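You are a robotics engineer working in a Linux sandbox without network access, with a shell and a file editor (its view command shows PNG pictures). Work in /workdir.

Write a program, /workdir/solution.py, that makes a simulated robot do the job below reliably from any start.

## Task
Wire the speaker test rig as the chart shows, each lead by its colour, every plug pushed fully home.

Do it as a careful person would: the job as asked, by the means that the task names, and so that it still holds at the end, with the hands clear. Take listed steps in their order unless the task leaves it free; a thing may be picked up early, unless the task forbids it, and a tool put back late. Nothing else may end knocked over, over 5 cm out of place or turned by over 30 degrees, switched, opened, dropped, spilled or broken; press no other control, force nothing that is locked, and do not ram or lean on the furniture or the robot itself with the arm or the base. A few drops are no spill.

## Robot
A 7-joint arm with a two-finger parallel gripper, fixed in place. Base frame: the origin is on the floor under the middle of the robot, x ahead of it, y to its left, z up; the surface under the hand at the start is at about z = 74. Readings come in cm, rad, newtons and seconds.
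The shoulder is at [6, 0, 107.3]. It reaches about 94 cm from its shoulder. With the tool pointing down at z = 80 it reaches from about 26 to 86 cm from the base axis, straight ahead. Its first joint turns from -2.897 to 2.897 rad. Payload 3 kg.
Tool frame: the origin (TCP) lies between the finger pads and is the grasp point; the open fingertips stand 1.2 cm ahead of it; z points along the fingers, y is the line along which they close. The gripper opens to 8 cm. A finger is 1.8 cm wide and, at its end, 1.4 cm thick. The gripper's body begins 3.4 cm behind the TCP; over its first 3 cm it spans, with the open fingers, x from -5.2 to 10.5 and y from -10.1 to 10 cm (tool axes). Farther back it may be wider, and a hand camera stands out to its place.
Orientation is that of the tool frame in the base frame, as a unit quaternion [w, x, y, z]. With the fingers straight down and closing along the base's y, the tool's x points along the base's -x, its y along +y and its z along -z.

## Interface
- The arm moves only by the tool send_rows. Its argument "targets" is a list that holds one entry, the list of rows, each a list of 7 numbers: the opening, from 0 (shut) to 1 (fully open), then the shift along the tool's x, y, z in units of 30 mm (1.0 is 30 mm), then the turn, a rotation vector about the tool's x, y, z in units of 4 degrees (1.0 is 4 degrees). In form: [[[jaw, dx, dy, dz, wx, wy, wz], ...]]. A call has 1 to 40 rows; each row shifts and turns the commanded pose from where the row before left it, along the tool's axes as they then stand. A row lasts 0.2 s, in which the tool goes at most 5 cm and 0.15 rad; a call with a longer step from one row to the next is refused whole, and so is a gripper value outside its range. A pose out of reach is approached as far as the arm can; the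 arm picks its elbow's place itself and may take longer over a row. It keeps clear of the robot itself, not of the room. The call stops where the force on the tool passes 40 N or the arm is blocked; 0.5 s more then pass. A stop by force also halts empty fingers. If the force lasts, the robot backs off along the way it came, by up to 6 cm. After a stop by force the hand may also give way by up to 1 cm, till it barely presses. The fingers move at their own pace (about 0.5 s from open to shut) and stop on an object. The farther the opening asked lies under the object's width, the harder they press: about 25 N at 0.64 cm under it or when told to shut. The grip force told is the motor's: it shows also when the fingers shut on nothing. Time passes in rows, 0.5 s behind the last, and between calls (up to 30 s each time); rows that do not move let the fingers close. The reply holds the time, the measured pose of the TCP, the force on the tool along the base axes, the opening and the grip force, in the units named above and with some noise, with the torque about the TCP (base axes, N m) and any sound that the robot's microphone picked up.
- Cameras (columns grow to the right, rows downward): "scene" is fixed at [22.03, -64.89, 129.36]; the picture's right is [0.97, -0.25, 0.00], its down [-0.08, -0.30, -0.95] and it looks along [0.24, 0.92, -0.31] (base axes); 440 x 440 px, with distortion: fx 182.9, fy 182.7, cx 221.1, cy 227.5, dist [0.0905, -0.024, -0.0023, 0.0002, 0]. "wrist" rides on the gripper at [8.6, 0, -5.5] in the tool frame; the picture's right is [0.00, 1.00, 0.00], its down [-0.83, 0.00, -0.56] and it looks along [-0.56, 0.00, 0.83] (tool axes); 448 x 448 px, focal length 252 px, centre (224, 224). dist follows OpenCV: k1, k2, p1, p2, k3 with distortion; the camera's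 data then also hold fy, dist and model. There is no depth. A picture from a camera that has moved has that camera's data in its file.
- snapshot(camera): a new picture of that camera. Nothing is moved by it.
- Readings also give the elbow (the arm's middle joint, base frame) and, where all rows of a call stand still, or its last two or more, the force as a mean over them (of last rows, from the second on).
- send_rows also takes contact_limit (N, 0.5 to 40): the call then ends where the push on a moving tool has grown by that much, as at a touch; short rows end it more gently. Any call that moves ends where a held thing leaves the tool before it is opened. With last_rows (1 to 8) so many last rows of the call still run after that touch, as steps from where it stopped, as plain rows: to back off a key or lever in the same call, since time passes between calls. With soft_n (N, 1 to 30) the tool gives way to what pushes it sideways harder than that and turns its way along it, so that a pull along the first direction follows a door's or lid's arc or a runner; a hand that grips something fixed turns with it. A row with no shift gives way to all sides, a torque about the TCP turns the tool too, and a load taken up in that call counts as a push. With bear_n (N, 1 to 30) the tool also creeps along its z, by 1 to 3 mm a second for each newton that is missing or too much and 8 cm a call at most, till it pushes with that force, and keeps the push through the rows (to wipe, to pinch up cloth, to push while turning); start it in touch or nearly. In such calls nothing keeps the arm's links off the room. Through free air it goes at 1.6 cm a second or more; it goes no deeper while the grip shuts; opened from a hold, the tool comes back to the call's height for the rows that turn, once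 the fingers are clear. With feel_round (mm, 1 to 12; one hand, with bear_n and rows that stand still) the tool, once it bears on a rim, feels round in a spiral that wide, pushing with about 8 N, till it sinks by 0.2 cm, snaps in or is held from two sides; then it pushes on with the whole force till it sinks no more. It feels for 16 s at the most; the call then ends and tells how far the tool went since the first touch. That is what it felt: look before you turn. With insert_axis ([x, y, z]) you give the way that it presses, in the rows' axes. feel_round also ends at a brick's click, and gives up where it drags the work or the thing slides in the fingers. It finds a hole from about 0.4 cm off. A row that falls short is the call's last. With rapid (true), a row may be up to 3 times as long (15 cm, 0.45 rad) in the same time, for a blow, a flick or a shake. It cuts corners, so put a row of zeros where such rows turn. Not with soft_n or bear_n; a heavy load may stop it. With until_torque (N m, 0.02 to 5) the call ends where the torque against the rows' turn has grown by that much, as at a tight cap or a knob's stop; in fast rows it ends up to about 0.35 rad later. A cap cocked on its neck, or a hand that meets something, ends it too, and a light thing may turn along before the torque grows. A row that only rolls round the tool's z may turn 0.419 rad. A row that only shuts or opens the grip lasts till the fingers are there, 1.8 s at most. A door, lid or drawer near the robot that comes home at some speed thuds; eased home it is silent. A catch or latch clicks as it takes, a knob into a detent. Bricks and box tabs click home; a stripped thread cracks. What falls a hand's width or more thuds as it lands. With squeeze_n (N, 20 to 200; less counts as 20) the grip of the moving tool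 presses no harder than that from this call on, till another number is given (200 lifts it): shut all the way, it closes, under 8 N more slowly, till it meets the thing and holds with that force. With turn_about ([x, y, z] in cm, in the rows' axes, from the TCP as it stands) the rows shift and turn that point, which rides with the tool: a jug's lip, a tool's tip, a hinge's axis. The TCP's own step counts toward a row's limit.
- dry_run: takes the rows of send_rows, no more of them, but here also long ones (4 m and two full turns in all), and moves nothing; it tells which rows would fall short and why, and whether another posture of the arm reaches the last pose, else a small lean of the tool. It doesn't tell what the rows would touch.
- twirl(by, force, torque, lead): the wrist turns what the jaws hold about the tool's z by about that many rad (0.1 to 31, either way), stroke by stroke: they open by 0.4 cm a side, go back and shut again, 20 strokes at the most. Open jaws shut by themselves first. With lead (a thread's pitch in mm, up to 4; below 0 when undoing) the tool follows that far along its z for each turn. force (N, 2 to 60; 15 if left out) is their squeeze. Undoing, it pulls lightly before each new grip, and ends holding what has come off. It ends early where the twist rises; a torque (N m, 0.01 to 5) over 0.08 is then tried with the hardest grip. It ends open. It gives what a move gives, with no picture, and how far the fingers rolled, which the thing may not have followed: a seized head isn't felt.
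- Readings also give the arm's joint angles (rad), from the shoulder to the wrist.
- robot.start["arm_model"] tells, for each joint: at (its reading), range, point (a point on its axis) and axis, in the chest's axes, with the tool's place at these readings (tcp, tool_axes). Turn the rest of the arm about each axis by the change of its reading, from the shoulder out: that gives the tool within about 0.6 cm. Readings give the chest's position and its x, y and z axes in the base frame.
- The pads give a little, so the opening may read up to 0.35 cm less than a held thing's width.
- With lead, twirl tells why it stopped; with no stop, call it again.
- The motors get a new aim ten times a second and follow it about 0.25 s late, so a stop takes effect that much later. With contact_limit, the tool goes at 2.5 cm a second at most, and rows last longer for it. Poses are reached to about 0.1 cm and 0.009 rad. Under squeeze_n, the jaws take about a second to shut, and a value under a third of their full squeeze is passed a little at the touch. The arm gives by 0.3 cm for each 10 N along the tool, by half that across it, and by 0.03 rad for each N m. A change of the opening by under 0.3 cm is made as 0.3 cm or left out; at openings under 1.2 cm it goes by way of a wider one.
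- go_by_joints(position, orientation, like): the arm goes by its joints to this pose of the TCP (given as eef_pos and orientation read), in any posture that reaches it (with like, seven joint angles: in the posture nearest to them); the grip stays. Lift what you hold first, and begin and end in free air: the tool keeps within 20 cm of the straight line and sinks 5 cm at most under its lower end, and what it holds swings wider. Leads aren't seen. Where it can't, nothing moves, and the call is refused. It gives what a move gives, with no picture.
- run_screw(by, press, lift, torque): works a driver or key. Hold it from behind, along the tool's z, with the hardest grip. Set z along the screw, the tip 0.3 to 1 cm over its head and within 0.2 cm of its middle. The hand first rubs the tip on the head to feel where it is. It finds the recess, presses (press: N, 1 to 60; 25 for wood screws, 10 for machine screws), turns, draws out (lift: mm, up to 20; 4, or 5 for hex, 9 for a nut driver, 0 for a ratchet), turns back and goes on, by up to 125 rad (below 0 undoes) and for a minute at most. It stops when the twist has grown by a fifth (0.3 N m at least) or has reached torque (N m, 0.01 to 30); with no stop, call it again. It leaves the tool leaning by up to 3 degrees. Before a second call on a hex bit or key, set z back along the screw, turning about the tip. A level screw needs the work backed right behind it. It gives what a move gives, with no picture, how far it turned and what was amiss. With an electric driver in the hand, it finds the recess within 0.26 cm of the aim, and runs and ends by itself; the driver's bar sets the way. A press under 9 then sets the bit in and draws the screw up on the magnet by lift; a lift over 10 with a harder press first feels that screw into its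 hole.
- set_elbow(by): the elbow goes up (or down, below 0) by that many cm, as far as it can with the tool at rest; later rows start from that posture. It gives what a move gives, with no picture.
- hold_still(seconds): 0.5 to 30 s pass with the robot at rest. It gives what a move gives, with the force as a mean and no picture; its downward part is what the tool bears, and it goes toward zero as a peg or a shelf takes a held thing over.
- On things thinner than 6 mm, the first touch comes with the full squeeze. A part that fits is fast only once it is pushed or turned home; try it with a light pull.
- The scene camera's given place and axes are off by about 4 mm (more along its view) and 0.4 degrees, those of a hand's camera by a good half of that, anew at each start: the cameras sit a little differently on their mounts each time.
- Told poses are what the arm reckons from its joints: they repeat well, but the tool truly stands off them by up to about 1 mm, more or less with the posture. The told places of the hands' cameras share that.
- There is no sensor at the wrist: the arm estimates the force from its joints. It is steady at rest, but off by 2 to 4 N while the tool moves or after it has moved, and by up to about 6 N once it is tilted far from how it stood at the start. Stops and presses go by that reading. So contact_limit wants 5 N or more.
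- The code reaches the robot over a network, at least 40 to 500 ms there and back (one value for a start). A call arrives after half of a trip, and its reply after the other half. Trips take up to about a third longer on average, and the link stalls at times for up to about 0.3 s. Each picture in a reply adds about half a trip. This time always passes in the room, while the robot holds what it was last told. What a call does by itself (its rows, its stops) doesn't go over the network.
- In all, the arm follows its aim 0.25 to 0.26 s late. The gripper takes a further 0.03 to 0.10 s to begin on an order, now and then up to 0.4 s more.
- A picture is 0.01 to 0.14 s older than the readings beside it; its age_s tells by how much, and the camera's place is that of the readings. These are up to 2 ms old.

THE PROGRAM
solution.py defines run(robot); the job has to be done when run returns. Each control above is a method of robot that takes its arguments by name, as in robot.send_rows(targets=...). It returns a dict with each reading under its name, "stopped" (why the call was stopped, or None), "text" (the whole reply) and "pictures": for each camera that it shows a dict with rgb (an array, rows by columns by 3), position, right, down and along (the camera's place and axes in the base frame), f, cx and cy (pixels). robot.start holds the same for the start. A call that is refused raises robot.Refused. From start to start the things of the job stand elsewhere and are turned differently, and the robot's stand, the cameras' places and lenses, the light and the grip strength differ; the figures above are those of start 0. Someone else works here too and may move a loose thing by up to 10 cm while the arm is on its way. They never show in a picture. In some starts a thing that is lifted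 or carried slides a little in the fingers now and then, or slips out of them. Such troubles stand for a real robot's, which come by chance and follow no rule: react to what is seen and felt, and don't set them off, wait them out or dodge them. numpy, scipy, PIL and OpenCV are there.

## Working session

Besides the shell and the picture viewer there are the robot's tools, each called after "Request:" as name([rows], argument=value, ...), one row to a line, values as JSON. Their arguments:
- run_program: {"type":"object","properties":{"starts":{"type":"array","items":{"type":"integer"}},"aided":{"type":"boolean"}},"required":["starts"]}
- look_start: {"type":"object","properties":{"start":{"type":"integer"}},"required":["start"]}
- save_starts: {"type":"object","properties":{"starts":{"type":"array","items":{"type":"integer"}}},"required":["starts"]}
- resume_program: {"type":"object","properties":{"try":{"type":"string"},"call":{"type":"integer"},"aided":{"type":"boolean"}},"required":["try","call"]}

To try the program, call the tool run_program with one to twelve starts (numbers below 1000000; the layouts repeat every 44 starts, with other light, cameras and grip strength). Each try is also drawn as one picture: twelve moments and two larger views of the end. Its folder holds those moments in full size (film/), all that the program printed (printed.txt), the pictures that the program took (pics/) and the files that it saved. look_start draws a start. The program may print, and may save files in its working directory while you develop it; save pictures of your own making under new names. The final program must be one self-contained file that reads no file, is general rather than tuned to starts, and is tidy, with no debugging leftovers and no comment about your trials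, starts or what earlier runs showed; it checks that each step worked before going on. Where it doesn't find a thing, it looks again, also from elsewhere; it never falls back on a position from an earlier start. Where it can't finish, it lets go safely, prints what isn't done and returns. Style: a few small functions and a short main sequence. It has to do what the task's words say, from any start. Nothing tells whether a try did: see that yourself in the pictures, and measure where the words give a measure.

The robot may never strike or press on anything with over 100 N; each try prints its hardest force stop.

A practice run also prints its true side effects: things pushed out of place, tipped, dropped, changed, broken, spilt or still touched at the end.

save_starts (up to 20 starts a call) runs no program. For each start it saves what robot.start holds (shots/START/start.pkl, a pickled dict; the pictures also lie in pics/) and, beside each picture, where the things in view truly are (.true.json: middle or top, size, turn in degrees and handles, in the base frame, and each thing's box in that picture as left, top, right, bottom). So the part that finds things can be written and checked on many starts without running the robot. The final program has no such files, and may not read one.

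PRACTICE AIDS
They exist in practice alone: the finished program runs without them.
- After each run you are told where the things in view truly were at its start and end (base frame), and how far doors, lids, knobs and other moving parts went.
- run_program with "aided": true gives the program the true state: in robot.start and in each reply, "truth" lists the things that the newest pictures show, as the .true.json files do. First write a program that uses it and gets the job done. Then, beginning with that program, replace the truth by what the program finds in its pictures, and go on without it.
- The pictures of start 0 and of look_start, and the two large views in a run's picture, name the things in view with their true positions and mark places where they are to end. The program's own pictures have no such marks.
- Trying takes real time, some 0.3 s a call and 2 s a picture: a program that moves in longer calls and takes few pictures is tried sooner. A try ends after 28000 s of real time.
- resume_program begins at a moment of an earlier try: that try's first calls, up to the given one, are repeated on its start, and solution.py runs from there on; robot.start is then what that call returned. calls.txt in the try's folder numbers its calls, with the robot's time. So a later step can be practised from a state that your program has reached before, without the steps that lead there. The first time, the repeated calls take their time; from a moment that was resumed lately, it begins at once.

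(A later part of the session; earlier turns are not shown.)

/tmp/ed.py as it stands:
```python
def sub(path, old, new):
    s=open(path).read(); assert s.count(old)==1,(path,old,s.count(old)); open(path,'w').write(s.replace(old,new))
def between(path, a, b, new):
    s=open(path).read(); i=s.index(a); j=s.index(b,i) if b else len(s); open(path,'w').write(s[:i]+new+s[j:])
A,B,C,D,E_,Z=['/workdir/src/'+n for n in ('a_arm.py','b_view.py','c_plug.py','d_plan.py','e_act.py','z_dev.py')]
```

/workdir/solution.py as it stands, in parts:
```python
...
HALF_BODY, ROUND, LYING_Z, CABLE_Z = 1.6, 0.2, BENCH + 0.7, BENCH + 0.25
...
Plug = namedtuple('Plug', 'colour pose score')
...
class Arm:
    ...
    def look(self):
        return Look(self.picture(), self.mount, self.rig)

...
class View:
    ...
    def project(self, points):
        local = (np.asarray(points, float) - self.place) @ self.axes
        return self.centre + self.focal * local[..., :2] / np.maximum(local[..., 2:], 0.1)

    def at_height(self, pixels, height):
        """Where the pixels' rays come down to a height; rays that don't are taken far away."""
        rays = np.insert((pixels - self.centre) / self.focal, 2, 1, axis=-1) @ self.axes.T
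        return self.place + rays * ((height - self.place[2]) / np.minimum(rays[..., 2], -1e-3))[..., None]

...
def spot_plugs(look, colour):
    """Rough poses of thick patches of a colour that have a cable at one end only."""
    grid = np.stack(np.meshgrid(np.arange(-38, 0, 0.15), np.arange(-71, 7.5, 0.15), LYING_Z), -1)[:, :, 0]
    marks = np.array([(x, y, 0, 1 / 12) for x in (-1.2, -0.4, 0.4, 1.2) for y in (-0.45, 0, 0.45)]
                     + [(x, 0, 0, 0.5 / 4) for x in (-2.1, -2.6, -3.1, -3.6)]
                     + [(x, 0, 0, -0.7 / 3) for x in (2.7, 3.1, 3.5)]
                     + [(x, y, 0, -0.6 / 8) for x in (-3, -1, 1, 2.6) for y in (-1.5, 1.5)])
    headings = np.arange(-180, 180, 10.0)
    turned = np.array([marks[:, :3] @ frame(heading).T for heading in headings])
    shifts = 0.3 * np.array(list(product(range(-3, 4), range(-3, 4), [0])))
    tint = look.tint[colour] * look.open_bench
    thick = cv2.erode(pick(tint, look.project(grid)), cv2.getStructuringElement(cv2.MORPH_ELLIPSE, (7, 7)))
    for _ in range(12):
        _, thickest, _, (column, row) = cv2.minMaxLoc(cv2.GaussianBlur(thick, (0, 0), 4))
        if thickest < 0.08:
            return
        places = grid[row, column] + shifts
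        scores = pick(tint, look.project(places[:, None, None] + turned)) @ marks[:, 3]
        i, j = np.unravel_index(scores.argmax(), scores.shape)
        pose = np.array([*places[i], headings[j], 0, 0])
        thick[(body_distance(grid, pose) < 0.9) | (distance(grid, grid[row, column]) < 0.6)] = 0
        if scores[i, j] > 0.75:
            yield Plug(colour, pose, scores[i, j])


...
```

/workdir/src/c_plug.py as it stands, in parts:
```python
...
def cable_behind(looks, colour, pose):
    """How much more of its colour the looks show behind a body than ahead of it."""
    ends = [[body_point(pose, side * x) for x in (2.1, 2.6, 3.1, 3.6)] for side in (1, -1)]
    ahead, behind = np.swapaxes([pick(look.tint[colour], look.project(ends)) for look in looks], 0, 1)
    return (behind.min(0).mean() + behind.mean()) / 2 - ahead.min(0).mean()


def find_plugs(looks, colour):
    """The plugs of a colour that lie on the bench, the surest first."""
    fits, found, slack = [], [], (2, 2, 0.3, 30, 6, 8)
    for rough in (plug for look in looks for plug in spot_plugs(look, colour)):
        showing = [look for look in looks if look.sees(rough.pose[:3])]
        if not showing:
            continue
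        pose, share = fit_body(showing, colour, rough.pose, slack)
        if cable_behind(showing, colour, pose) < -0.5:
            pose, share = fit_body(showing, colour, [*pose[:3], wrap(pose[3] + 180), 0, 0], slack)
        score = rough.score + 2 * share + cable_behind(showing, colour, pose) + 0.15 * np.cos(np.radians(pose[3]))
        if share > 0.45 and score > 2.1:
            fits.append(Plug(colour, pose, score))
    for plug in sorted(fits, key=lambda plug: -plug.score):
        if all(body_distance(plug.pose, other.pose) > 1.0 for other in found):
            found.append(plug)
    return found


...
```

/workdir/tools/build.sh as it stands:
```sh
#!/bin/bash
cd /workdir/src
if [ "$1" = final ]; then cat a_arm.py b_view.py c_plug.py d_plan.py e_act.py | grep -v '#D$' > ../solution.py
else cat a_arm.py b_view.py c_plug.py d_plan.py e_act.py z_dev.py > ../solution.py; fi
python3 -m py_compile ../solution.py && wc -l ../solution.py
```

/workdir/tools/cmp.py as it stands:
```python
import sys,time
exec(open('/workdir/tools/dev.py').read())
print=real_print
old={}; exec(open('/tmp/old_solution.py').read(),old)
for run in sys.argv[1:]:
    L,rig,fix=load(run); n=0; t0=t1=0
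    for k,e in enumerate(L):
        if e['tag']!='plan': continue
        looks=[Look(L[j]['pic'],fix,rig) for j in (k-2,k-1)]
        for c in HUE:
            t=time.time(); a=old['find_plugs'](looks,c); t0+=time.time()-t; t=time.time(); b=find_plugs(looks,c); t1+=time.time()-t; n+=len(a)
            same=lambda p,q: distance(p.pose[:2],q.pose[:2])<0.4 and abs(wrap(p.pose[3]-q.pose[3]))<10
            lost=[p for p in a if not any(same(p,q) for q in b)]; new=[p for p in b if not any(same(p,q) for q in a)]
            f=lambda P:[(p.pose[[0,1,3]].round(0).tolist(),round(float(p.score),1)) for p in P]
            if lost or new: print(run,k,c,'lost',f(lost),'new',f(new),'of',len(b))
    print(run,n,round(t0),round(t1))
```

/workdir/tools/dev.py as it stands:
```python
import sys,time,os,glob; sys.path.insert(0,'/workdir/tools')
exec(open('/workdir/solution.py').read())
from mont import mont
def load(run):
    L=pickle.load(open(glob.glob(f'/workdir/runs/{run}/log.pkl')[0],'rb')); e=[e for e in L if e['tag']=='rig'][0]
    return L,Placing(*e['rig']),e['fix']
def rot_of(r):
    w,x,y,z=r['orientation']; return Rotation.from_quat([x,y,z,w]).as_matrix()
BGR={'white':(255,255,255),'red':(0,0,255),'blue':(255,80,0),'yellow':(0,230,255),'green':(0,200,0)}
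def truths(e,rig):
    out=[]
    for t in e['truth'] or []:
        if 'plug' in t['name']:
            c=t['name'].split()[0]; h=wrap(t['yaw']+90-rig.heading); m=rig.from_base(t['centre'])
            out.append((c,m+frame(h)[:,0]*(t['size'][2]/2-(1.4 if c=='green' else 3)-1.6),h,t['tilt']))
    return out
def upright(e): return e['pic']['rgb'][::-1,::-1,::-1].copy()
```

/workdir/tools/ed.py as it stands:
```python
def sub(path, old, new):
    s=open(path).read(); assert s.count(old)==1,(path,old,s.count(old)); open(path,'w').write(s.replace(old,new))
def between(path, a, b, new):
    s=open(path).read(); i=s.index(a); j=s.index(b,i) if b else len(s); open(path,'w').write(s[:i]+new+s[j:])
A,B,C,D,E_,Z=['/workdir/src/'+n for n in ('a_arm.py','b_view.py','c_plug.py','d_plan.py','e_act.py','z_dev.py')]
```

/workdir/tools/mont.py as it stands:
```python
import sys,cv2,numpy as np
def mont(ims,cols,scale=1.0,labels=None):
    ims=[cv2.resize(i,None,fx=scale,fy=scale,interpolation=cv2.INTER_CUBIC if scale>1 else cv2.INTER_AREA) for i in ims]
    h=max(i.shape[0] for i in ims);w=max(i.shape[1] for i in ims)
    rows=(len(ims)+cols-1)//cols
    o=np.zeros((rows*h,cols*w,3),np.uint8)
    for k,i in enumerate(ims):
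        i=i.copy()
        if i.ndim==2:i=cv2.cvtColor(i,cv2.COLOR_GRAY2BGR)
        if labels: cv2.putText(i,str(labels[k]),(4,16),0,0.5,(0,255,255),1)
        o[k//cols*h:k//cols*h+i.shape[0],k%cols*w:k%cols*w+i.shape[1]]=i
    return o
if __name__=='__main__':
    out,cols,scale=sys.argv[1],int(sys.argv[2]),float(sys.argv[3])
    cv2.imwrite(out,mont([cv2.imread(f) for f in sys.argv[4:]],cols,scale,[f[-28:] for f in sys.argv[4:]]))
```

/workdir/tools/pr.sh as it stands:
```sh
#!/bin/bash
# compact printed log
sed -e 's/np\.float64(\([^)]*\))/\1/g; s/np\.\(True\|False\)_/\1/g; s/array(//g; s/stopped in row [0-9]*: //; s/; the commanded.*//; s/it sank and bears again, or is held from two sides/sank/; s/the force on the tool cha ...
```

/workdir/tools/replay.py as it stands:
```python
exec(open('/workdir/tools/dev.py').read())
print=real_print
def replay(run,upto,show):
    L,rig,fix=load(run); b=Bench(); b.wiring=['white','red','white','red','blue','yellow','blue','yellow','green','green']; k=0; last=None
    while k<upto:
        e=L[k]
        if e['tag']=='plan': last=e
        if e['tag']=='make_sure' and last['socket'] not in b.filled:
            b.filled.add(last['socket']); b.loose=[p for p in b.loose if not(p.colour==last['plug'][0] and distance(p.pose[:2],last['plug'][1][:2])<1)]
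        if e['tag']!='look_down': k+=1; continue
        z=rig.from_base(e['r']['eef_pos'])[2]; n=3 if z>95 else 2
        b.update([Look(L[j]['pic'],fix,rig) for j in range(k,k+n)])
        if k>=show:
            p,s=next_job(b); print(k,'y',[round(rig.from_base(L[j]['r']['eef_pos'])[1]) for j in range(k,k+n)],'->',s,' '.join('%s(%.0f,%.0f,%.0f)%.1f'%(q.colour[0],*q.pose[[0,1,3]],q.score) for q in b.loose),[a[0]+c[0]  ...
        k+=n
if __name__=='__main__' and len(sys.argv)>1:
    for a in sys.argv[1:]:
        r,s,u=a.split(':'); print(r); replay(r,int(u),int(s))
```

View /workdir/v/a.png

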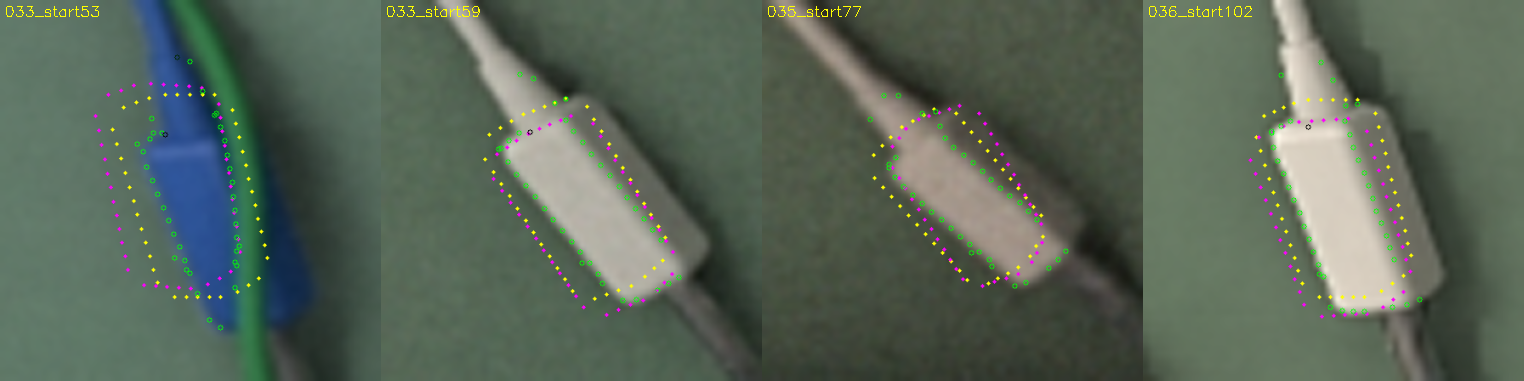

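```bash
cd /workdir && cp solution.py /tmp/old_solution.py && python3 - <<'EOF'
exec(open('tools/ed.py').read())
sub(C,"""            yield Plug(colour, pose, scores[i, j])
""","""            beneath = look.at_height(look.project(places[i]), LYING_Z + 0.7)
            yield Plug(colour, pose, scores[i, j])
            yield Plug(colour, np.array([*beneath[:2], *pose[2:]]), scores[i, j])
""")
sub(C,'''    """Rough poses of thick patches of a colour that have a cable at one end only."""''','''    """Rough poses of thick patches with a cable at one end, taken as a whole body and as its top alone."""''')
EOF
bash tools/build.sh; python3 tools/replay.py 033_start53:55:62 033_start59:9:16 035_start77:8:15 036_start102:17:26 | cut -c1-100
(python3 tools/cmp.py 036_start82 032_start95 032_start133 035_start78 035_start81 035_start77 > /tmp/c1.txt &
python3 tools/cmp.py 032_start113 032_start143 031_start89 036_start108 036_start102 033_start60 > /tmp/c2.txt; wait); cat /tmp/c1.txt /tmp/c2.txt | cut -c1-150
```

```text
1230 ../solution.py
033_start53
55 y [-53, -31, -9] -> 5 b(-13,-54,4)4.3 b(-18,-40,58)4.2 y(-10,-32,21)4.3 []
58 y [-25, -39] -> 5 b(-18,-40,58)4.2 b(-13,-54,6)3.9 y(-10,-32,22)4.2 []
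60 y [-33, -47] -> 5 b(-18,-40,58)4.3 b(-13,-54,4)4.1 y(-10,-32,22)4.3 []
033_start59
9 y [-53, -31, -9] -> 1 w(-10,-20,29)4.3 w(-13,-14,28)4.3 r(-9,-0,-10)4.4 r(-10,-7,-10)4.4 b(-16,-47
12 y [-7, 7] -> 1 w(-10,-20,29)4.2 w(-13,-14,28)4.0 r(-10,-7,-10)4.4 r(-9,-0,-11)4.2 b(-16,-47,40)4.
14 y [-7, -21] -> 1 w(-13,-14,28)4.4 w(-10,-20,27)4.3 r(-10,-7,-10)4.4 r(-9,-0,-10)4.3 b(-16,-47,40)
035_start77
8 y [-53, -31, -9] -> 3 w(-5,-22,39)4.1 w(-9,-17,40)4.1 r(-6,-4,-3)4.4 r(-6,4,-2)4.3 b(-11,-41,-18)4
11 y [-11, 3] -> 5 w(-5,-22,38)4.1 w(-9,-17,38)3.8 r(-6,4,-3)4.4 r(-6,-4,-3)4.2 b(-11,-41,-18)4.3 b(
13 y [-10, -24] -> 3 w(-5,-22,39)4.2 w(-9,-17,39)4.1 r(-6,3,-4)4.4 r(-6,-3,-2)4.4 b(-11,-41,-17)4.4 
036_start102
17 y [-24, -9] -> 1 w(-11,-23,5)4.4 w(-11,-16,5)3.6 r(-6,4,43)4.1 b(-7,-44,7)4.4 b(-7,-51,1)4.4 y(-5
19 y [-7, 7] -> 1 w(-11,-23,5)4.3 w(-11,-16,5)3.8 r(-6,4,44)4.3 b(-7,-51,1)4.4 b(-7,-44,7)4.4 y(-6,-
21 y [-9, -31, -53] -> 1 w(-11,-23,5)4.4 w(-11,-16,3)3.5 r(-6,4,43)4.2 b(-7,-51,1)4.4 b(-7,-44,5)4.3
24 y [-7, 7] -> 1 w(-11,-23,5)4.3 w(-11,-16,5)3.8 r(-6,4,44)4.3 b(-7,-51,1)4.4 b(-7,-44,5)4.3 y(-6,-
036_start82 20 yellow lost [] new [([-14.0, -30.0, -2.0], 3.9)] of 1
036_start82 75 blue lost [] new [([-18.0, -49.0, -25.0], 3.7)] of 2
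036_start82 76 5 7
032_start95 87 4 5
032_start133 37 white lost [([-9.0, -32.0, 12.0], 2.7)] new [([-11.0, -32.0, -0.0], 3.3)] of 2
032_start133 44 2 3
035_start78 60 yellow lost [] new [([-13.0, -13.0, 68.0], 2.1)] of 1
035_start78 42 2 3
035_start81 42 2 3
035_start77 35 white lost [([-6.0, -23.0, 35.0], 2.6)] new [([-7.0, -23.0, -152.0], 3.2)] of 2
035_start77 35 green lost [([-8.0, -62.0, 23.0], 2.6)] new [([-8.0, -61.0, 20.0], 3.4)] of 2
035_start77 39 2 2
032_start113 45 2 3
032_start143 13 white lost [] new [([-10.0, -32.0, 2.0], 4.2)] of 2
032_start143 22 white lost [] new [([-10.0, -32.0, 1.0], 4.0)] of 1
032_start143 31 green lost [] new [([-21.0, -61.0, 1.0], 2.4)] of 2
032_start143 38 green lost [] new [([-21.0, -54.0, 3.0], 2.8)] of 1
032_start143 39 2 3
031_start89 31 green lost [] new [([-4.0, -62.0, -141.0], 2.3)] of 2
031_start89 39 2 2
036_start108 49 3 3
036_start102 38 white lost [] new [([-11.0, -23.0, 6.0], 4.3)] of 1
036_start102 46 2 3
033_start60 55 green lost [] new [([-12.0, -58.0, 19.0], 2.6)] of 1
033_start60 42 2 3
```

```bash
cd /workdir && python3 - <<'EOF'
exec(open('tools/ed.py').read())
sub(C,"        if cable_behind(showing, colour, pose) < -0.5:","        if share > 0.6 and cable_behind(showing, colour, pose) < -0.5:")
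EOF
bash tools/build.sh; (python3 tools/cmp.py 036_start82 035_start78 035_start77 > /tmp/c1.txt &
python3 tools/cmp.py 031_start89 032_start133 > /tmp/c2.txt; wait); cat /tmp/c1.txt /tmp/c2.txt | cut -c1-150; python3 tools/sum.py 036 | grep -v "^   final" | awk '/^#/{p=($2!="036_start82")} p' | sed 's/| short [0-9.]* //; s/score [0-9.]*//; s/| lift at.*| feel/| feel/; s/at \[[^]]*\] head//' | grep "^#\|NOT PL\|stop in\|short in\|hook" | cut -c1-210
```

```text
1230 ../solution.py
036_start82 20 yellow lost [] new [([-14.0, -30.0, -2.0], 3.9)] of 1
036_start82 75 blue lost [] new [([-18.0, -49.0, -25.0], 3.7)] of 2
036_start82 76 5 6
035_start78 60 yellow lost [] new [([-13.0, -13.0, 68.0], 2.1)] of 1
035_start78 42 2 3
035_start77 35 white lost [([-6.0, -23.0, 35.0], 2.6)] new [([-7.0, -23.0, -152.0], 3.2)] of 2
035_start77 35 green lost [([-8.0, -62.0, 23.0], 2.6)] new [([-8.0, -61.0, 20.0], 3.4)] of 2
035_start77 39 2 2
031_start89 31 green lost [] new [([-4.0, -62.0, -141.0], 2.3)] of 2
031_start89 39 2 2
032_start133 37 white lost [([-9.0, -32.0, 12.0], 2.7)] new [([-11.0, -32.0, -0.0], 3.3)] of 2
032_start133 44 2 3
# 036_start102 0  29 0.15 | order 310547698802
   48 white 0 [-11.3 -16.3 74.6 5. 1.9 -4.2] cost 1.58  3 tilt 8 w 2.2 side 0.0 CABLE  | opening 0.32  | put down at [-30.5 -22.2 75.4] | NOT PLUGGED
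   85 green 8 [-11.8 -40.6 74.7 -14.5 0.3 11.2] cost 1.45  47 tilt 8 w 2.2 side 0.0 CABLE  | opening 0.26  | put down at [-21.8 -50.2 75.4] | NOT PLUGGED
# 036_start104 1  29 0.14 | order 10237454689
   49 blue 4 [-11.8 -44.8 74.7 -24. 0. 1.4] cost 1.43  -22 tilt 8 w 2.2 side 0.0 CABLE  | opening 0.32  | put down at [-21.5 -35.4 75.4] | NOT PLUGGED
# 036_start108 0  29 0.14 | order 03122257446689
   35 white 2 [ -3.5 -28.5 74.7 -61. 0.3 6. ] cost 1.88  -44 tilt 8 w 2.2 side 0.0 CABLE  | opening 0.29  | put down at [-24.6 -11.6 75.4] | [165] stop in ['put_down']: contact | NOT PLUGGED
   39 white 2 [ -7.1 -22.7 74.7 -48.5 0.9 6.3] cost 0.89  -19 tilt 26 w 3.6 side 0.0 fit  | opening 1.34  | held [ 0.79 0.13 -1.35 0. -14. -0.05] 0.47  front -20.5 | [197] stop in ['plug_in']: contact | held [ 
   63 blue 4 [-12.5 -40.5 74.7 -0.4 1. -6.7] cost 1.54  -1 tilt 8 w 2.2 side 0.0 CABLE  | opening 0.32  | put down at [-29.6 -24.3 75.4] | NOT PLUGGED
   75 blue 6 [-23.1 -39. 74.7 -84.7 -0.5 9.3] cost 0.06  -85 tilt 15 w 3.0 side -1.0 fit  | opening 1.34  | lift at [-1. -0.2] | held [ 0.64 0.17 -1.28 -0.14 -14.21 0.11] 0.81  front -14.7 | put down at [-12.5 
# 036_start119 0  28 0.18 | order 031752244698
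   51 white 2 [ -2.2 -28.5 74.5 -67.1 3.6 4.9] cost 1.88  -42 tilt 8 w 2.2 side 0.0 CABLE  y>w | opening 0.24 force 31 | put down at [-25.1 -12.9 75.4] | [233] stop in ['put_down']: contact | NOT PLUGGED
   66 blue 4 [-15.6 -40.5 74.7 23. 1. -3.3] cost 1.38  21 tilt 8 w 2.2 side 0.0 CABLE  y>w | opening 0.24 force 31 | put down at [-28.9 -43.7 75.4] | NOT PLUGGED
# 036_start120 0  29 0.13 | order 23107546689
   60 blue 6 [-22.4 -42.1 74.8 -82.4 -0.9 10.3] cost 0.04  -82 tilt 15 w 3.0 side 0.0 fit  | opening 1.32  | lift at [-2. 0.] | held [ 0.35 -0.11 -1.39 -0.03 -12.04 -0.01] 0.83  front -12.5 | put down at [-17.5
# 036_start122 0  29 0.09 | order 2310574689
# 036_start125 0  28 0.16 | order 02753144666689
   55 blue 4 [-17.3 -39.2 74.7 30.1 0.8 -0.7] cost 1.35  33 tilt 8 w 2.2 side 0.0 CABLE  | opening 0.32  | put down at [-29.1 -40.7 75.4] | NOT PLUGGED
   65 blue 6 [-15.2 -44.6 74.7 -50.3 -1. 7.4] cost 1.24  -50 tilt 15 w 2.3 side 0.0 BODY  | opening 1.33  | put down at [-18.4 -45.8 75.7] | [328] stop in ['put_down']: contact | NOT PLUGGED
   69 blue 6 [-14.9 -44.6 74.7 -48.9 -0.6 8.1] cost 1.46  -70 tilt 8 w 2.2 side 0.0 CABLE  | opening 0.35  | put down at [-27.8 -35.5 75.4] | [349] stop in ['put_down']: contact | NOT PLUGGED
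   73 blue 6 [-15. -43.8 74.8 -45.7 0.3 7.6] cost 3.38  -46 tilt 15 w 2.3 side 0.0 BODY  | opening 1.33  | put down at [-17.4 -46. 76.2] | NOT PLUGGED
# 036_start83 0  29 0.09 | order 027446531189
   34 blue 4 [ -8.7 -42.7 74.6 -13.7 1.1 3.7] cost 1.37  -12 tilt 8 w 2.2 side 0.0 CABLE  | opening 0.22 force 34 | put down at [-19.9 -42.7 75.4] | NOT PLUGGED
   62 red 1 [-12.3 -1.7 74.7 37.3 0.8 -5.7] cost 1.55  41 tilt 8 w 2.2 side 0.0 CABLE  | opening 0.29 force 35 | put down at [-28.6 -8.1 75.4] | NOT PLUGGED
# 036_start84 0  29 0.13 | order 3102547689
# 036_start85 1  29 0.11 | order 102335744689
   36 red 3 [-10.3 -12. 74.7 -32.9 2.2 1.3] cost 1.75  -63 tilt 8 w 2.2 side 0.0 CABLE  | opening 0.30  | put down at [-22.4 4.4 75.4] | NOT PLUGGED
   74 blue 4 [-14. -43.7 74.7 12.7 1.3 4.5] cost 1.34  14 tilt 8 w 2.2 side 0.0 CABLE  | opening 0.27  | put down at [-22.8 -47.2 75.4] | NOT PLUGGED
# 036_start87 0  29 0.09 | order 3102574689
```

```bash
cd /workdir && bash tools/pr.sh 036_start108 | awk '/^== 39/{p=1} /yellow/{p=0} p' | cut -c1-140 | head -24; python3 tools/show.py 036_start125 65 69 73 && cp v/a.png v/b.png && python3 - <<'EOF'
exec(open('/workdir/tools/dev.py').read())
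L,rig,fix=load('035_start77'); ims=[upright(L[33]),upright(L[34])]
L,rig,fix=load('036_start108'); ims+=[upright(L[40]),upright(L[41])]
m=mont(ims,4,0.85,['77 33','77 34','108 40','108 41']); b=cv2.imread('v/b.png')
cv2.imwrite('/workdir/v/a.png',np.vstack([b,m]))
EOF
```

```text
== 39 white 2 [ -7.1 -22.7 74.7 -48.5 0.9 6.3] cost 0.89 at [-1.3 -0.2 1. ] head -19 tilt 26 w 3.6 side 0.0 fit score 3.8
 above [ 0.12 -0.07 -0.02 -0.68 -0.38 0.71] 0.78
 short 0.12
 opening 1.34 force 24
 held [ 0.79 0.13 -1.35 0. -14. -0.05] 0.47 guess [ 0.62 -0. -1.51 0. -26. 0. ] front -20.5
 hole [ 0. -0. 0.]
 [197] stop in ['move', 'creep', 'plug_in', 'work_on']: contact
 held [ 1.92 0.15 -1.32 -0. -35.36 0. ] 0.45 guess [ 0.73 0.13 -1.51 0. -20.5 0. ] front -43.4
 put down at [-12.3 -22.9 75.8]
 NOT PLUGGED
== 45 white 2 [ -7.2 -23.7 74.7 -38.9 1.2 3.6] cost 0.12 at [-0.5 0. 0.9] head -29 tilt 15 w 3.3 side 0.0 fit score 4.0
 above [ 0.07 -0.04 -0.01 0.4 -0.82 -0.45] 0.85
 short 0.10
 opening 1.34 force 25
 lift at [-3.1 -0. ]
 held [ 0.76 0.1 -1.33 0. -13.19 0.03] 0.75 guess [ 0.22 -0. -1.12 0. -15. 0. ] front -13.7
 hole [ 0. -0.02 0.02]
 feel [1.91 0.01 0. ] sank
 push 25.5, past home 0.30
 gap 2 white 0.01 share 0.81 dy -0.01 pitch -0 roll -1 1
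```

View /workdir/v/a.png

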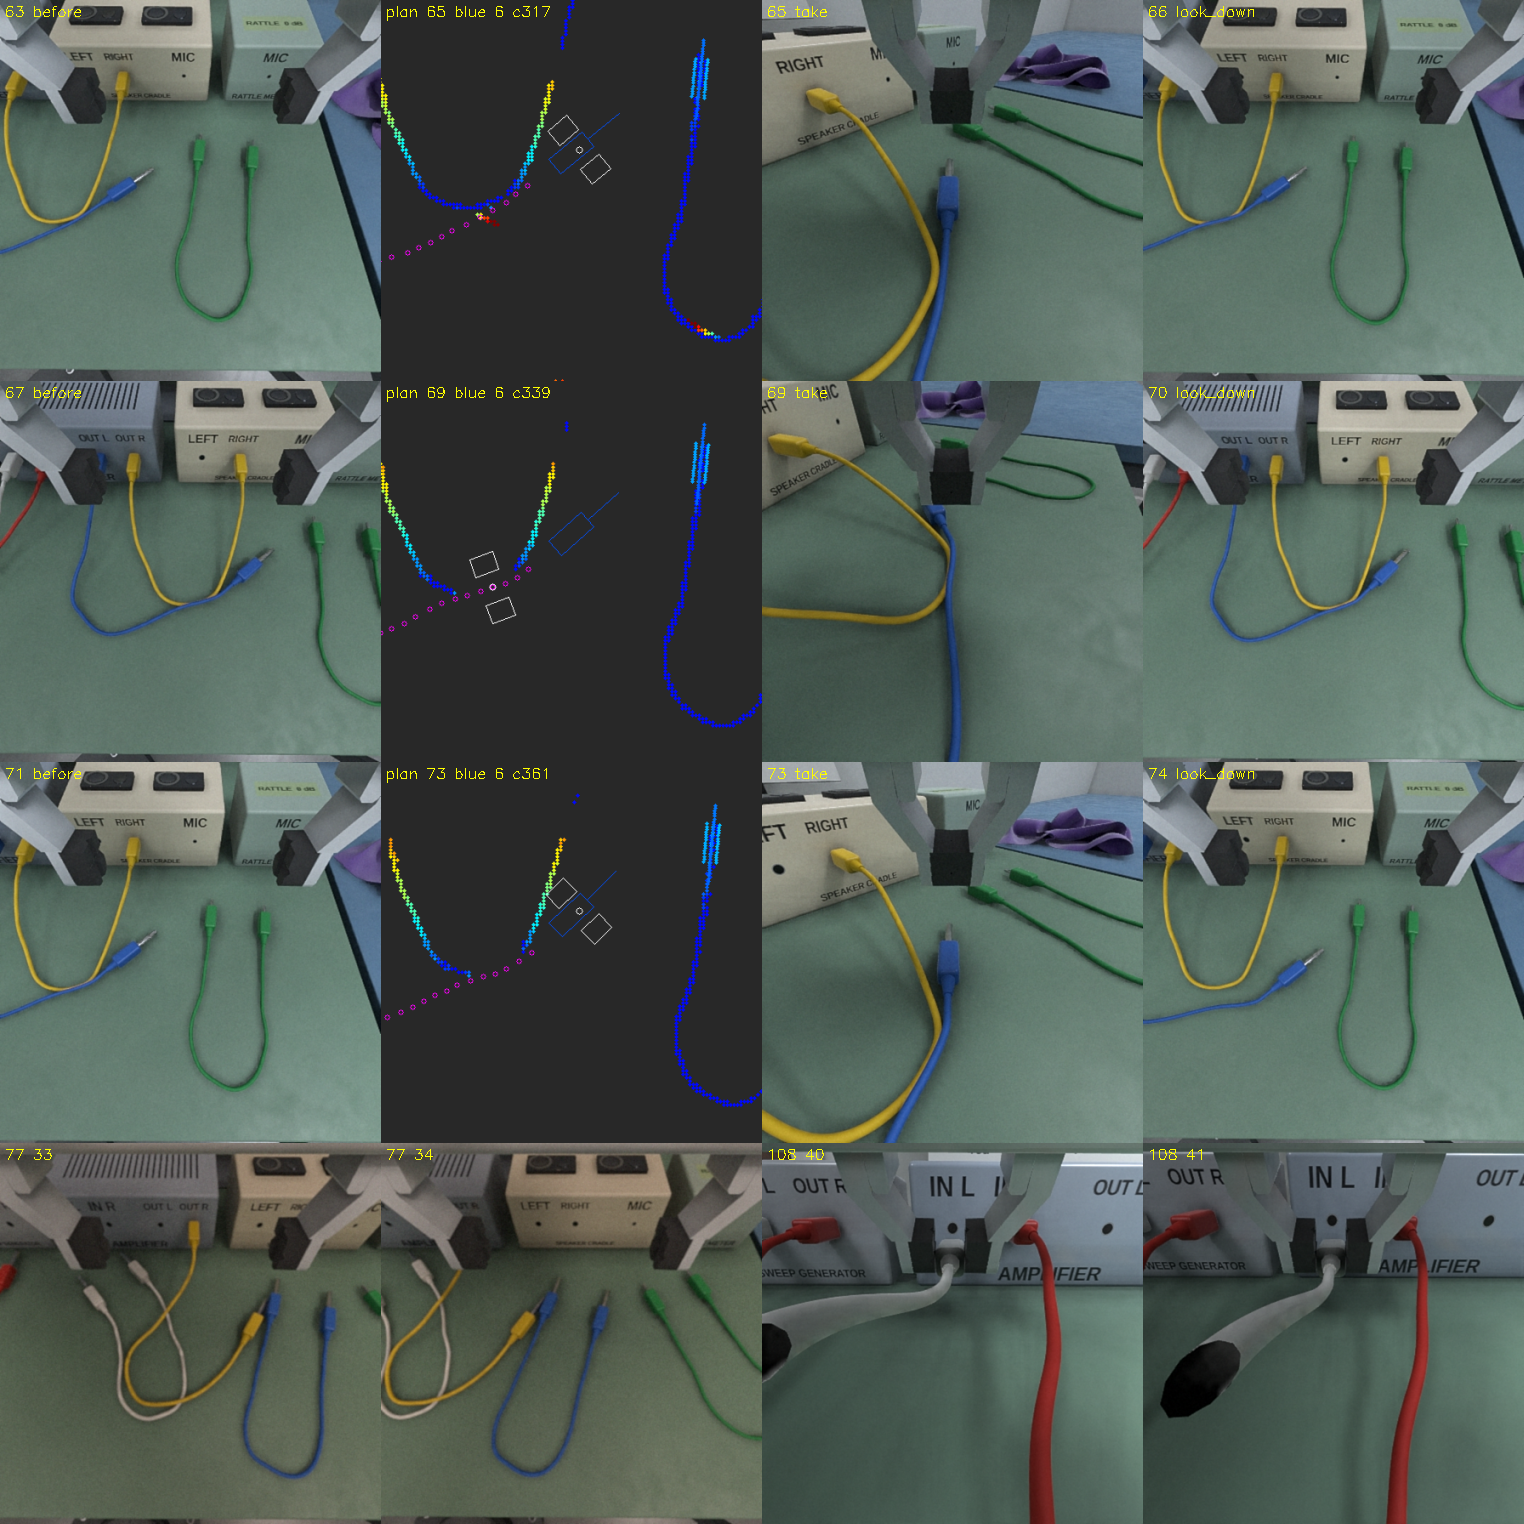

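Request:
run_program(starts=[82,126,170,97,103,121,169,152,146,129])

```text
start 82: the program ran to its end; ended at 703 s after 453 calls; force stops 0; side effects: none; picture: runs/037_start82/film.png
truly, at the start (base frame, cm): white lead middle [34.2, 27.8, 74.3]; white plug middle [34.2, 40.6, 74.7], turned -16.0 degrees; white plug middle [40.9, 38.8, 74.7], turned -16.0 degrees; red lead middle [14.0, 41.9, 74.3]; red plug middle [23.2, 50.9, 74.7], turned -61.0 degrees; red plug middle [26.6, 44.8, 74.7], turned -61.0 degrees; blue lead middle [40.3, 12.0, 74.3]; blue plug middle [50.0, 19.7, 74.7], turned -67.0 degrees; blue plug middle [53.4, 13.9, 74.7], turned -68.0 degrees; yellow lead middle [33.3, 19.2, 74.4]; yellow plug middle [42.7, 29.6, 74.7], turned -48.0 degrees; yellow plug middle [44.6, 22.3, 74.7], turned -52.0 degrees; green lead middle [52.5, -3.1, 74.3]; green plug middle [57.5, 8.0, 74.7], turned -41.0 degrees; green plug middle [62.7, 3.4, 74.7], turned -41.0 degrees
truly, at the end (base frame, cm): white lead middle [26.2, 46.4, 76.5]; white plug middle [29.8, 59.5, 78.5], turned -45.0 degrees; white plug middle [39.7, 49.6, 78.5], turned -45.0 degrees; red lead middle [29.7, 42.8, 76.3]; red plug middle [33.4, 56.0, 78.5], turned -45.0 degrees; red plug middle [42.9, 46.5, 78.5], turned -45.0 degrees; blue lead middle [43.8, 28.9, 76.4]; blue plug middle [47.9, 41.5, 78.5], turned -45.0 degrees; blue plug middle [57.4, 32.0, 78.5], turned -45.0 degrees; yellow lead middle [47.6, 25.0, 76.3]; yellow plug middle [51.1, 38.3, 78.5], turned -45.0 degrees; yellow plug middle [61.0, 28.4, 78.5], turned -45.0 degrees; green lead middle [62.1, 10.3, 76.3]; green plug middle [66.0, 22.2, 78.5], turned -45.0 degrees; green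 plug middle [74.2, 14.1, 78.5], turned -45.0 degrees
All ten plugs are home.
calls 452 pictures 78 time 696.4

start 126: the program ran to its end; ended at 698 s after 406 calls; force stops 0; side effects: none; picture: runs/037_start126/film.png
truly, at the start (base frame, cm): white lead middle [34.2, 27.8, 74.3]; white plug middle [34.2, 40.6, 74.7], turned -16.0 degrees; white plug middle [40.9, 38.8, 74.7], turned -16.0 degrees; red lead middle [14.0, 41.9, 74.3]; red plug middle [23.2, 50.9, 74.7], turned -61.0 degrees; red plug middle [26.6, 44.8, 74.7], turned -61.0 degrees; blue lead middle [40.3, 12.0, 74.3]; blue plug middle [50.0, 19.7, 74.7], turned -67.0 degrees; blue plug middle [53.4, 13.9, 74.7], turned -68.0 degrees; yellow lead middle [33.3, 19.2, 74.4]; yellow plug middle [42.7, 29.6, 74.7], turned -48.0 degrees; yellow plug middle [44.6, 22.3, 74.7], turned -52.0 degrees; green lead middle [52.5, -3.1, 74.3]; green plug middle [57.5, 8.0, 74.7], turned -41.0 degrees; green plug middle [62.7, 3.4, 74.7], turned -41.0 degrees
truly, at the end (base frame, cm): white lead middle [28.0, 45.1, 76.5]; white plug middle [29.8, 59.5, 78.5], turned -45.0 degrees; white plug middle [39.7, 49.6, 78.5], turned -45.0 degrees; red lead middle [29.3, 43.3, 76.5]; red plug middle [33.4, 56.0, 78.5], turned -45.0 degrees; red plug middle [42.9, 46.5, 78.5], turned -45.0 degrees; blue lead middle [43.6, 29.3, 76.4]; blue plug middle [47.9, 41.5, 78.5], turned -45.0 degrees; blue plug middle [57.4, 32.0, 78.5], turned -45.0 degrees; yellow lead middle [47.6, 25.1, 76.3]; yellow plug middle [51.0, 38.3, 78.5], turned -45.0 degrees; yellow plug middle [60.9, 28.4, 78.5], turned -45.0 degrees; green lead middle [62.1, 10.4, 76.3]; green plug middle [66.0, 22.2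, 78.5], turned -45.0 degrees; green plug middle [74.2, 14.1, 78.5], turned -45.0 degrees
All ten plugs are home.
calls 405 pictures 70 time 690.7

start 170: the program ran to its end; ended at 734 s after 440 calls; force stops 0; side effects: none; picture: runs/037_start170/film.png
truly, at the start (base frame, cm): white lead middle [34.2, 27.8, 74.3]; white plug middle [34.2, 40.6, 74.7], turned -16.0 degrees; white plug middle [40.9, 38.8, 74.7], turned -16.0 degrees; red lead middle [14.0, 41.9, 74.3]; red plug middle [23.2, 50.9, 74.7], turned -61.0 degrees; red plug middle [26.6, 44.8, 74.7], turned -61.0 degrees; blue lead middle [40.3, 12.0, 74.3]; blue plug middle [50.0, 19.7, 74.7], turned -67.0 degrees; blue plug middle [53.4, 13.9, 74.7], turned -68.0 degrees; yellow lead middle [33.3, 19.2, 74.4]; yellow plug middle [42.7, 29.6, 74.7], turned -48.0 degrees; yellow plug middle [44.6, 22.3, 74.7], turned -52.0 degrees; green lead middle [52.5, -3.1, 74.3]; green plug middle [57.5, 8.0, 74.7], turned -41.0 degrees; green plug middle [62.7, 3.4, 74.7], turned -41.0 degrees
truly, at the end (base frame, cm): white lead middle [28.0, 45.1, 76.5]; white plug middle [29.8, 59.5, 78.5], turned -45.0 degrees; white plug middle [39.7, 49.6, 78.5], turned -45.0 degrees; red lead middle [29.2, 43.4, 76.5]; red plug middle [33.4, 56.0, 78.5], turned -45.0 degrees; red plug middle [42.9, 46.5, 78.5], turned -45.0 degrees; blue lead middle [43.8, 28.8, 76.4]; blue plug middle [57.4, 32.0, 78.5], turned -45.0 degrees; yellow lead middle [47.6, 25.0, 76.3]; yellow plug middle [61.0, 28.4, 78.5], turned -45.0 degrees; green lead middle [62.1, 10.3, 76.3]; green plug middle [66.0, 22.2, 78.5], turned -45.0 degrees; green plug middle [74.2, 14.1, 78.5], turned -45.0 degrees
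truly, parts that move: door lever turns from 0 (shut) to 40 (open) degrees: -0 at the start, -0 to -0 on the way, -0 at the end
All ten plugs are home.
calls 439 pictures 77 time 727.0

start 97: the program ran to its end; ended at 744 s after 441 calls; force stops 0; side effects: none; picture: runs/037_start97/film.png
truly, at the start (base frame, cm): white lead middle [42.2, -24.3, 74.3]; white plug middle [52.0, -15.9, 74.7], turned -65.0 degrees; white plug middle [54.9, -22.3, 74.7], turned -65.0 degrees; red lead middle [37.0, 0.1, 74.3]; red plug middle [49.8, 0.9, 74.7], turned -102.0 degrees; red plug middle [48.4, -5.9, 74.7], turned -102.0 degrees; blue lead middle [30.5, -47.1, 74.4]; blue plug middle [41.0, -39.5, 74.7], turned -70.0 degrees; blue plug middle [43.2, -46.2, 74.7], turned -68.0 degrees; yellow lead middle [40.6, -37.3, 74.3]; yellow plug middle [51.1, -29.8, 74.7], turned -70.0 degrees; yellow plug middle [53.4, -36.4, 74.7], turned -70.0 degrees; green lead middle [41.4, -48.1, 74.3]; green plug middle [52.1, -42.5, 74.7], turned -79.0 degrees; green plug middle [53.5, -49.3, 74.7], turned -79.0 degrees
truly, at the end (base frame, cm): white lead middle [46.5, -7.3, 76.3]; white plug middle [58.2, 1.0, 78.5], turned -90.0 degrees; white plug middle [58.2, -13.0, 78.5], turned -90.0 degrees; red lead middle [46.5, -9.4, 76.5]; red plug middle [58.2, -4.0, 78.5], turned -90.0 degrees; red plug middle [58.2, -17.5, 78.5], turned -90.0 degrees; blue lead middle [46.4, -30.5, 76.4]; yellow lead middle [46.4, -36.0, 76.3]
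truly, parts that move: door lever turns from 0 (shut) to 40 (open) degrees: -0 at the start, -0 to -0 on the way, -0 at the end
All ten plugs are home.
calls 440 pictures 80 time 736.7

start 103: the program ran to its end; ended at 616 s after 410 calls; force stops 0; side effects: none; picture: runs/037_start103/film.png
truly, at the start (base frame, cm): white lead middle [34.6, 32.5, 74.3]; white plug middle [34.9, 45.4, 74.7], turned -17.0 degrees; white plug middle [41.6, 43.4, 74.7], turned -17.0 degrees; red lead middle [20.4, 47.6, 74.3]; red plug middle [28.6, 57.6, 74.7], turned -55.0 degrees; red plug middle [32.6, 51.8, 74.7], turned -55.0 degrees; blue lead middle [50.8, 8.0, 74.4]; blue plug middle [48.9, 20.9, 74.7], turned -8.0 degrees; blue plug middle [56.2, 19.6, 74.7], turned -5.0 degrees; yellow lead middle [46.7, 20.8, 74.3]; yellow plug middle [50.5, 33.2, 74.7], turned -33.0 degrees; yellow plug middle [56.3, 29.3, 74.7], turned -32.0 degrees; green lead middle [60.1, 14.5, 74.3]; green plug middle [64.8, 25.6, 74.7], turned -40.0 degrees; green plug middle [70.2, 21.2, 74.7], turned -40.0 degrees
truly, at the end (base frame, cm): white lead middle [30.9, 48.9, 76.5]; white plug middle [33.4, 63.1, 78.5], turned -45.0 degrees; white plug middle [43.3, 53.2, 78.5], turned -45.0 degrees; red lead middle [32.4, 47.5, 76.4]; red plug middle [36.9, 59.5, 78.5], turned -45.0 degrees; red plug middle [46.5, 50.0, 78.5], turned -45.0 degrees; blue lead middle [47.5, 32.2, 76.3]; blue plug middle [51.4, 45.0, 78.5], turned -45.0 degrees; blue plug middle [61.0, 35.5, 78.5], turned -45.0 degrees; yellow lead middle [51.5, 28.3, 76.2]; yellow plug middle [54.6, 41.9, 78.5], turned -45.0 degrees; yellow plug middle [64.5, 32.0, 78.5], turned -45.0 degrees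; green lead middle [65.7, 13.8, 76.3]; green plug middle [69.6, 25.8, 78.5], turned -46.0 degrees; green plug middle [77.7, 17.6, 78.5], turned -45.0 degrees
All ten plugs are home.
calls 409 pictures 68 time 609.9

start 121: the program ran to its end; ended at 723 s after 475 calls; force stops 0; side effects: none; picture: runs/037_start121/film.png
truly, at the start (base frame, cm): white lead middle [46.8, -13.6, 74.3]; white plug middle [55.3, -5.2, 74.7], turned -51.0 degrees; white plug middle [59.8, -10.6, 74.7], turned -51.0 degrees; red lead middle [46.8, 11.4, 74.3]; red plug middle [59.3, 14.5, 74.7], turned -92.0 degrees; red plug middle [59.1, 7.5, 74.7], turned -92.0 degrees; blue lead middle [41.5, -29.3, 74.3]; blue plug middle [54.4, -29.8, 74.7], turned -108.0 degrees; blue plug middle [52.3, -36.5, 74.7], turned -108.0 degrees; yellow lead middle [38.0, -21.7, 74.4]; yellow plug middle [50.6, -18.4, 74.7], turned -90.0 degrees; yellow plug middle [50.2, -25.4, 74.7], turned -91.0 degrees; green lead middle [44.6, -50.8, 74.3]; green plug middle [54.2, -43.4, 74.7], turned -69.0 degrees; green plug middle [56.6, -50.0, 74.7], turned -69.0 degrees
truly, at the end (base frame, cm): white lead middle [51.5, 3.6, 76.3]; white plug middle [63.2, 11.0, 78.5], turned -90.0 degrees; white plug middle [63.2, -3.0, 78.5], turned -90.0 degrees; red lead middle [51.7, 0.9, 76.2]; red plug middle [63.2, 6.0, 78.5], turned -90.0 degrees; red plug middle [63.2, -7.5, 78.5], turned -90.0 degrees; blue lead middle [51.5, -22.3, 76.4]; yellow lead middle [51.6, -24.4, 76.4]; green lead middle [51.2, -46.7, 76.4]
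truly, parts that move: door lever turns from 0 (shut) to 40 (open) degrees: -0 at the start, -0 to -0 on the way, -0 at the end
All ten plugs are home.
calls 474 pictures 82 time 717.1

start 169: the program ran to its end; ended at 758 s after 453 calls; force stops 0; side effects: none; picture: runs/037_start169/film.png
truly, at the start (base frame, cm): white lead middle [43.7, 36.9, 74.3]; white plug middle [51.7, 47.0, 74.7], turned -54.0 degrees; white plug middle [55.8, 41.3, 74.7], turned -54.0 degrees; red lead middle [29.9, 48.1, 74.3]; red plug middle [38.6, 57.6, 74.7], turned -58.0 degrees; red plug middle [42.3, 51.7, 74.7], turned -58.0 degrees; blue lead middle [60.7, 6.0, 74.4]; blue plug middle [59.6, 18.8, 74.7], turned -10.0 degrees; blue plug middle [66.5, 17.6, 74.7], turned -11.0 degrees; yellow lead middle [47.3, 28.6, 74.3]; yellow plug middle [58.0, 35.7, 74.7], turned -72.0 degrees; yellow plug middle [60.1, 29.0, 74.7], turned -72.0 degrees; green lead middle [68.9, 5.3, 74.3]; green plug middle [76.0, 15.0, 74.7], turned -51.0 degrees; green plug middle [80.2, 9.5, 74.7], turned -54.0 degrees
truly, at the end (base frame, cm): white lead middle [41.8, 45.3, 76.1]; white plug middle [44.0, 59.5, 78.5], turned -45.0 degrees; white plug middle [53.9, 49.6, 78.5], turned -45.0 degrees; red lead middle [43.1, 43.8, 76.4]; red plug middle [47.5, 56.0, 78.5], turned -45.0 degrees; red plug middle [57.1, 46.5, 78.5], turned -45.0 degrees; blue lead middle [58.2, 28.5, 76.4]; yellow lead middle [61.8, 25.0, 76.3]
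truly, parts that move: door lever turns from 0 (shut) to 40 (open) degrees: -0 at the start, -0 to -0 on the way, -0 at the end
All ten plugs are home.
calls 452 pictures 73 time 751.3

start 152: the program ran to its end; ended at 929 s after 543 calls; force stops 0; side effects: none; picture: runs/037_start152/film.png
truly, at the start (base frame, cm): white lead middle [31.3, 33.3, 74.3]; white plug middle [42.1, 40.3, 74.7], turned -73.0 degrees; white plug middle [44.2, 33.6, 74.7], turned -73.0 degrees; red lead middle [16.2, 34.9, 74.3]; red plug middle [28.5, 38.7, 74.7], turned -57.0 degrees; blue lead middle [48.0, 8.6, 74.3]; blue plug middle [54.4, 19.8, 74.7], turned -46.0 degrees; blue plug middle [59.3, 14.8, 74.7], turned -46.0 degrees; yellow lead middle [39.1, 18.5, 74.3]; yellow plug middle [47.1, 28.6, 74.7], turned -54.0 degrees; yellow plug middle [51.2, 22.9, 74.7], turned -54.0 degrees; green lead middle [60.5, -0.8, 74.3]; green plug middle [69.8, 7.0, 74.7], turned -67.0 degrees; green plug middle [72.6, 0.6, 74.7], turned -67.0 degrees
truly, at the end (base frame, cm): white lead middle [30.6, 42.2, 76.2]; white plug middle [33.4, 56.0, 78.5], turned -45.0 degrees; white plug middle [43.3, 46.1, 78.5], turned -45.0 degrees; red lead middle [33.3, 39.2, 76.3]; red plug middle [36.9, 52.5, 78.5], turned -45.0 degrees; red plug middle [46.4, 42.9, 78.5], turned -45.0 degrees; blue lead middle [47.2, 25.5, 76.4]; blue plug middle [60.9, 28.4, 78.5], turned -45.0 degrees; yellow lead middle [51.0, 21.6, 76.3]; yellow plug middle [64.5, 24.9, 78.5], turned -45.0 degrees; green lead middle [65.7, 6.7, 76.3]; green plug middle [69.6, 18.7, 78.5], turned -45.0 degrees; green plug middle [77.7, 10.5, 78.5], turned -45.0 degrees
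All ten plugs are home.
calls 542 pictures 93 time 921.8

start 146: the program ran to its end; ended at 1227 s after 886 calls; force stops 0; side effects: none; picture: runs/037_start146/film.png
truly, at the start (base frame, cm): white lead middle [36.5, -19.7, 74.3]; white plug middle [48.5, -15.1, 74.7], turned -85.0 degrees; white plug middle [49.1, -22.1, 74.7], turned -85.0 degrees; red lead middle [42.2, 1.5, 74.3]; red plug middle [54.3, 5.9, 74.7], turned -86.0 degrees; red plug middle [54.8, -1.1, 74.7], turned -86.0 degrees; blue lead middle [40.5, -47.6, 74.3]; blue plug middle [52.6, -43.3, 74.7], turned -85.0 degrees; blue plug middle [53.2, -50.3, 74.7], turned -90.0 degrees; yellow lead middle [42.3, -32.1, 74.3]; yellow plug middle [54.4, -27.8, 74.7], turned -86.0 degrees; yellow plug middle [54.9, -34.8, 74.7], turned -86.0 degrees; green lead middle [32.0, -51.6, 74.4]; green plug middle [42.3, -45.3, 74.7], turned -74.0 degrees; green plug middle [44.1, -52.2, 74.7], turned -78.0 degrees
truly, at the end (base frame, cm): white lead middle [46.5, -6.6, 76.0]; white plug middle [58.2, 1.0, 78.5], turned -90.0 degrees; white plug middle [58.2, -13.0, 78.5], turned -90.0 degrees; red lead middle [46.6, -9.2, 76.5]; red plug middle [58.2, -4.0, 78.5], turned -90.0 degrees; red plug middle [58.2, -17.5, 78.5], turned -90.0 degrees; blue lead middle [46.4, -32.0, 76.3]; blue plug middle [58.2, -24.5, 78.5], turned -90.0 degrees; yellow lead middle [46.6, -35.0, 76.8]
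truly, parts that move: door lever turns from 0 (shut) to 40 (open) degrees: -0 at the start, -0 to -0 on the way, -0 at the end
Not done: some plugs could not be found, taken or pushed home. Sockets with no plug home, counted from the left: [9]
calls 885 pictures 305 time 1223.1

start 129: the program ran to its end; ended at 712 s after 449 calls; force stops 0; side effects: none; picture: runs/037_start129/film.png
truly, at the start (base frame, cm): white lead middle [39.8, 41.0, 74.3]; white plug middle [49.6, 49.4, 74.7], turned -66.0 degrees; white plug middle [52.5, 43.0, 74.7], turned -66.0 degrees; red lead middle [28.2, 41.7, 74.3]; red plug middle [33.7, 53.3, 74.7], turned -41.0 degrees; red plug middle [39.0, 48.7, 74.7], turned -41.0 degrees; blue lead middle [58.8, 11.3, 74.3]; blue plug middle [62.5, 23.6, 74.7], turned -33.0 degrees; blue plug middle [68.4, 19.8, 74.7], turned -33.0 degrees; yellow lead middle [49.5, 26.4, 74.3]; yellow plug middle [58.3, 35.8, 74.7], turned -59.0 degrees; yellow plug middle [61.9, 29.8, 74.7], turned -59.0 degrees; green lead middle [71.3, 2.8, 74.3]; green plug middle [76.5, 13.7, 74.7], turned -43.0 degrees; green plug middle [81.7, 9.0, 74.7], turned -43.0 degrees
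truly, at the end (base frame, cm): white lead middle [38.8, 48.5, 76.7]; white plug middle [40.4, 63.1, 78.5], turned -45.0 degrees; white plug middle [50.3, 53.2, 78.5], turned -45.0 degrees; red lead middle [40.1, 46.9, 76.3]; red plug middle [44.0, 59.5, 78.5], turned -45.0 degrees; red plug middle [53.5, 50.0, 78.5], turned -45.0 degrees; blue lead middle [54.6, 32.2, 76.4]; blue plug middle [58.5, 45.0, 78.5], turned -45.0 degrees; blue plug middle [68.0, 35.5, 78.5], turned -45.0 degrees; yellow lead middle [58.2, 28.5, 76.3]; yellow plug middle [61.7, 41.9, 78.5], turned -45.0 degrees; yellow plug middle [71.6, 32.0, 78.5], turned -45.0 degrees; green lead middle [72.8, 13.8, 76.3]; green plug middle [76.7, 25.7, 78.5], turned -45.0 degrees; green plug middle [84.8, 17.6, 78.5], turned -45.0 degrees
All ten plugs are home.
calls 448 pictures 77 time 704.8
```

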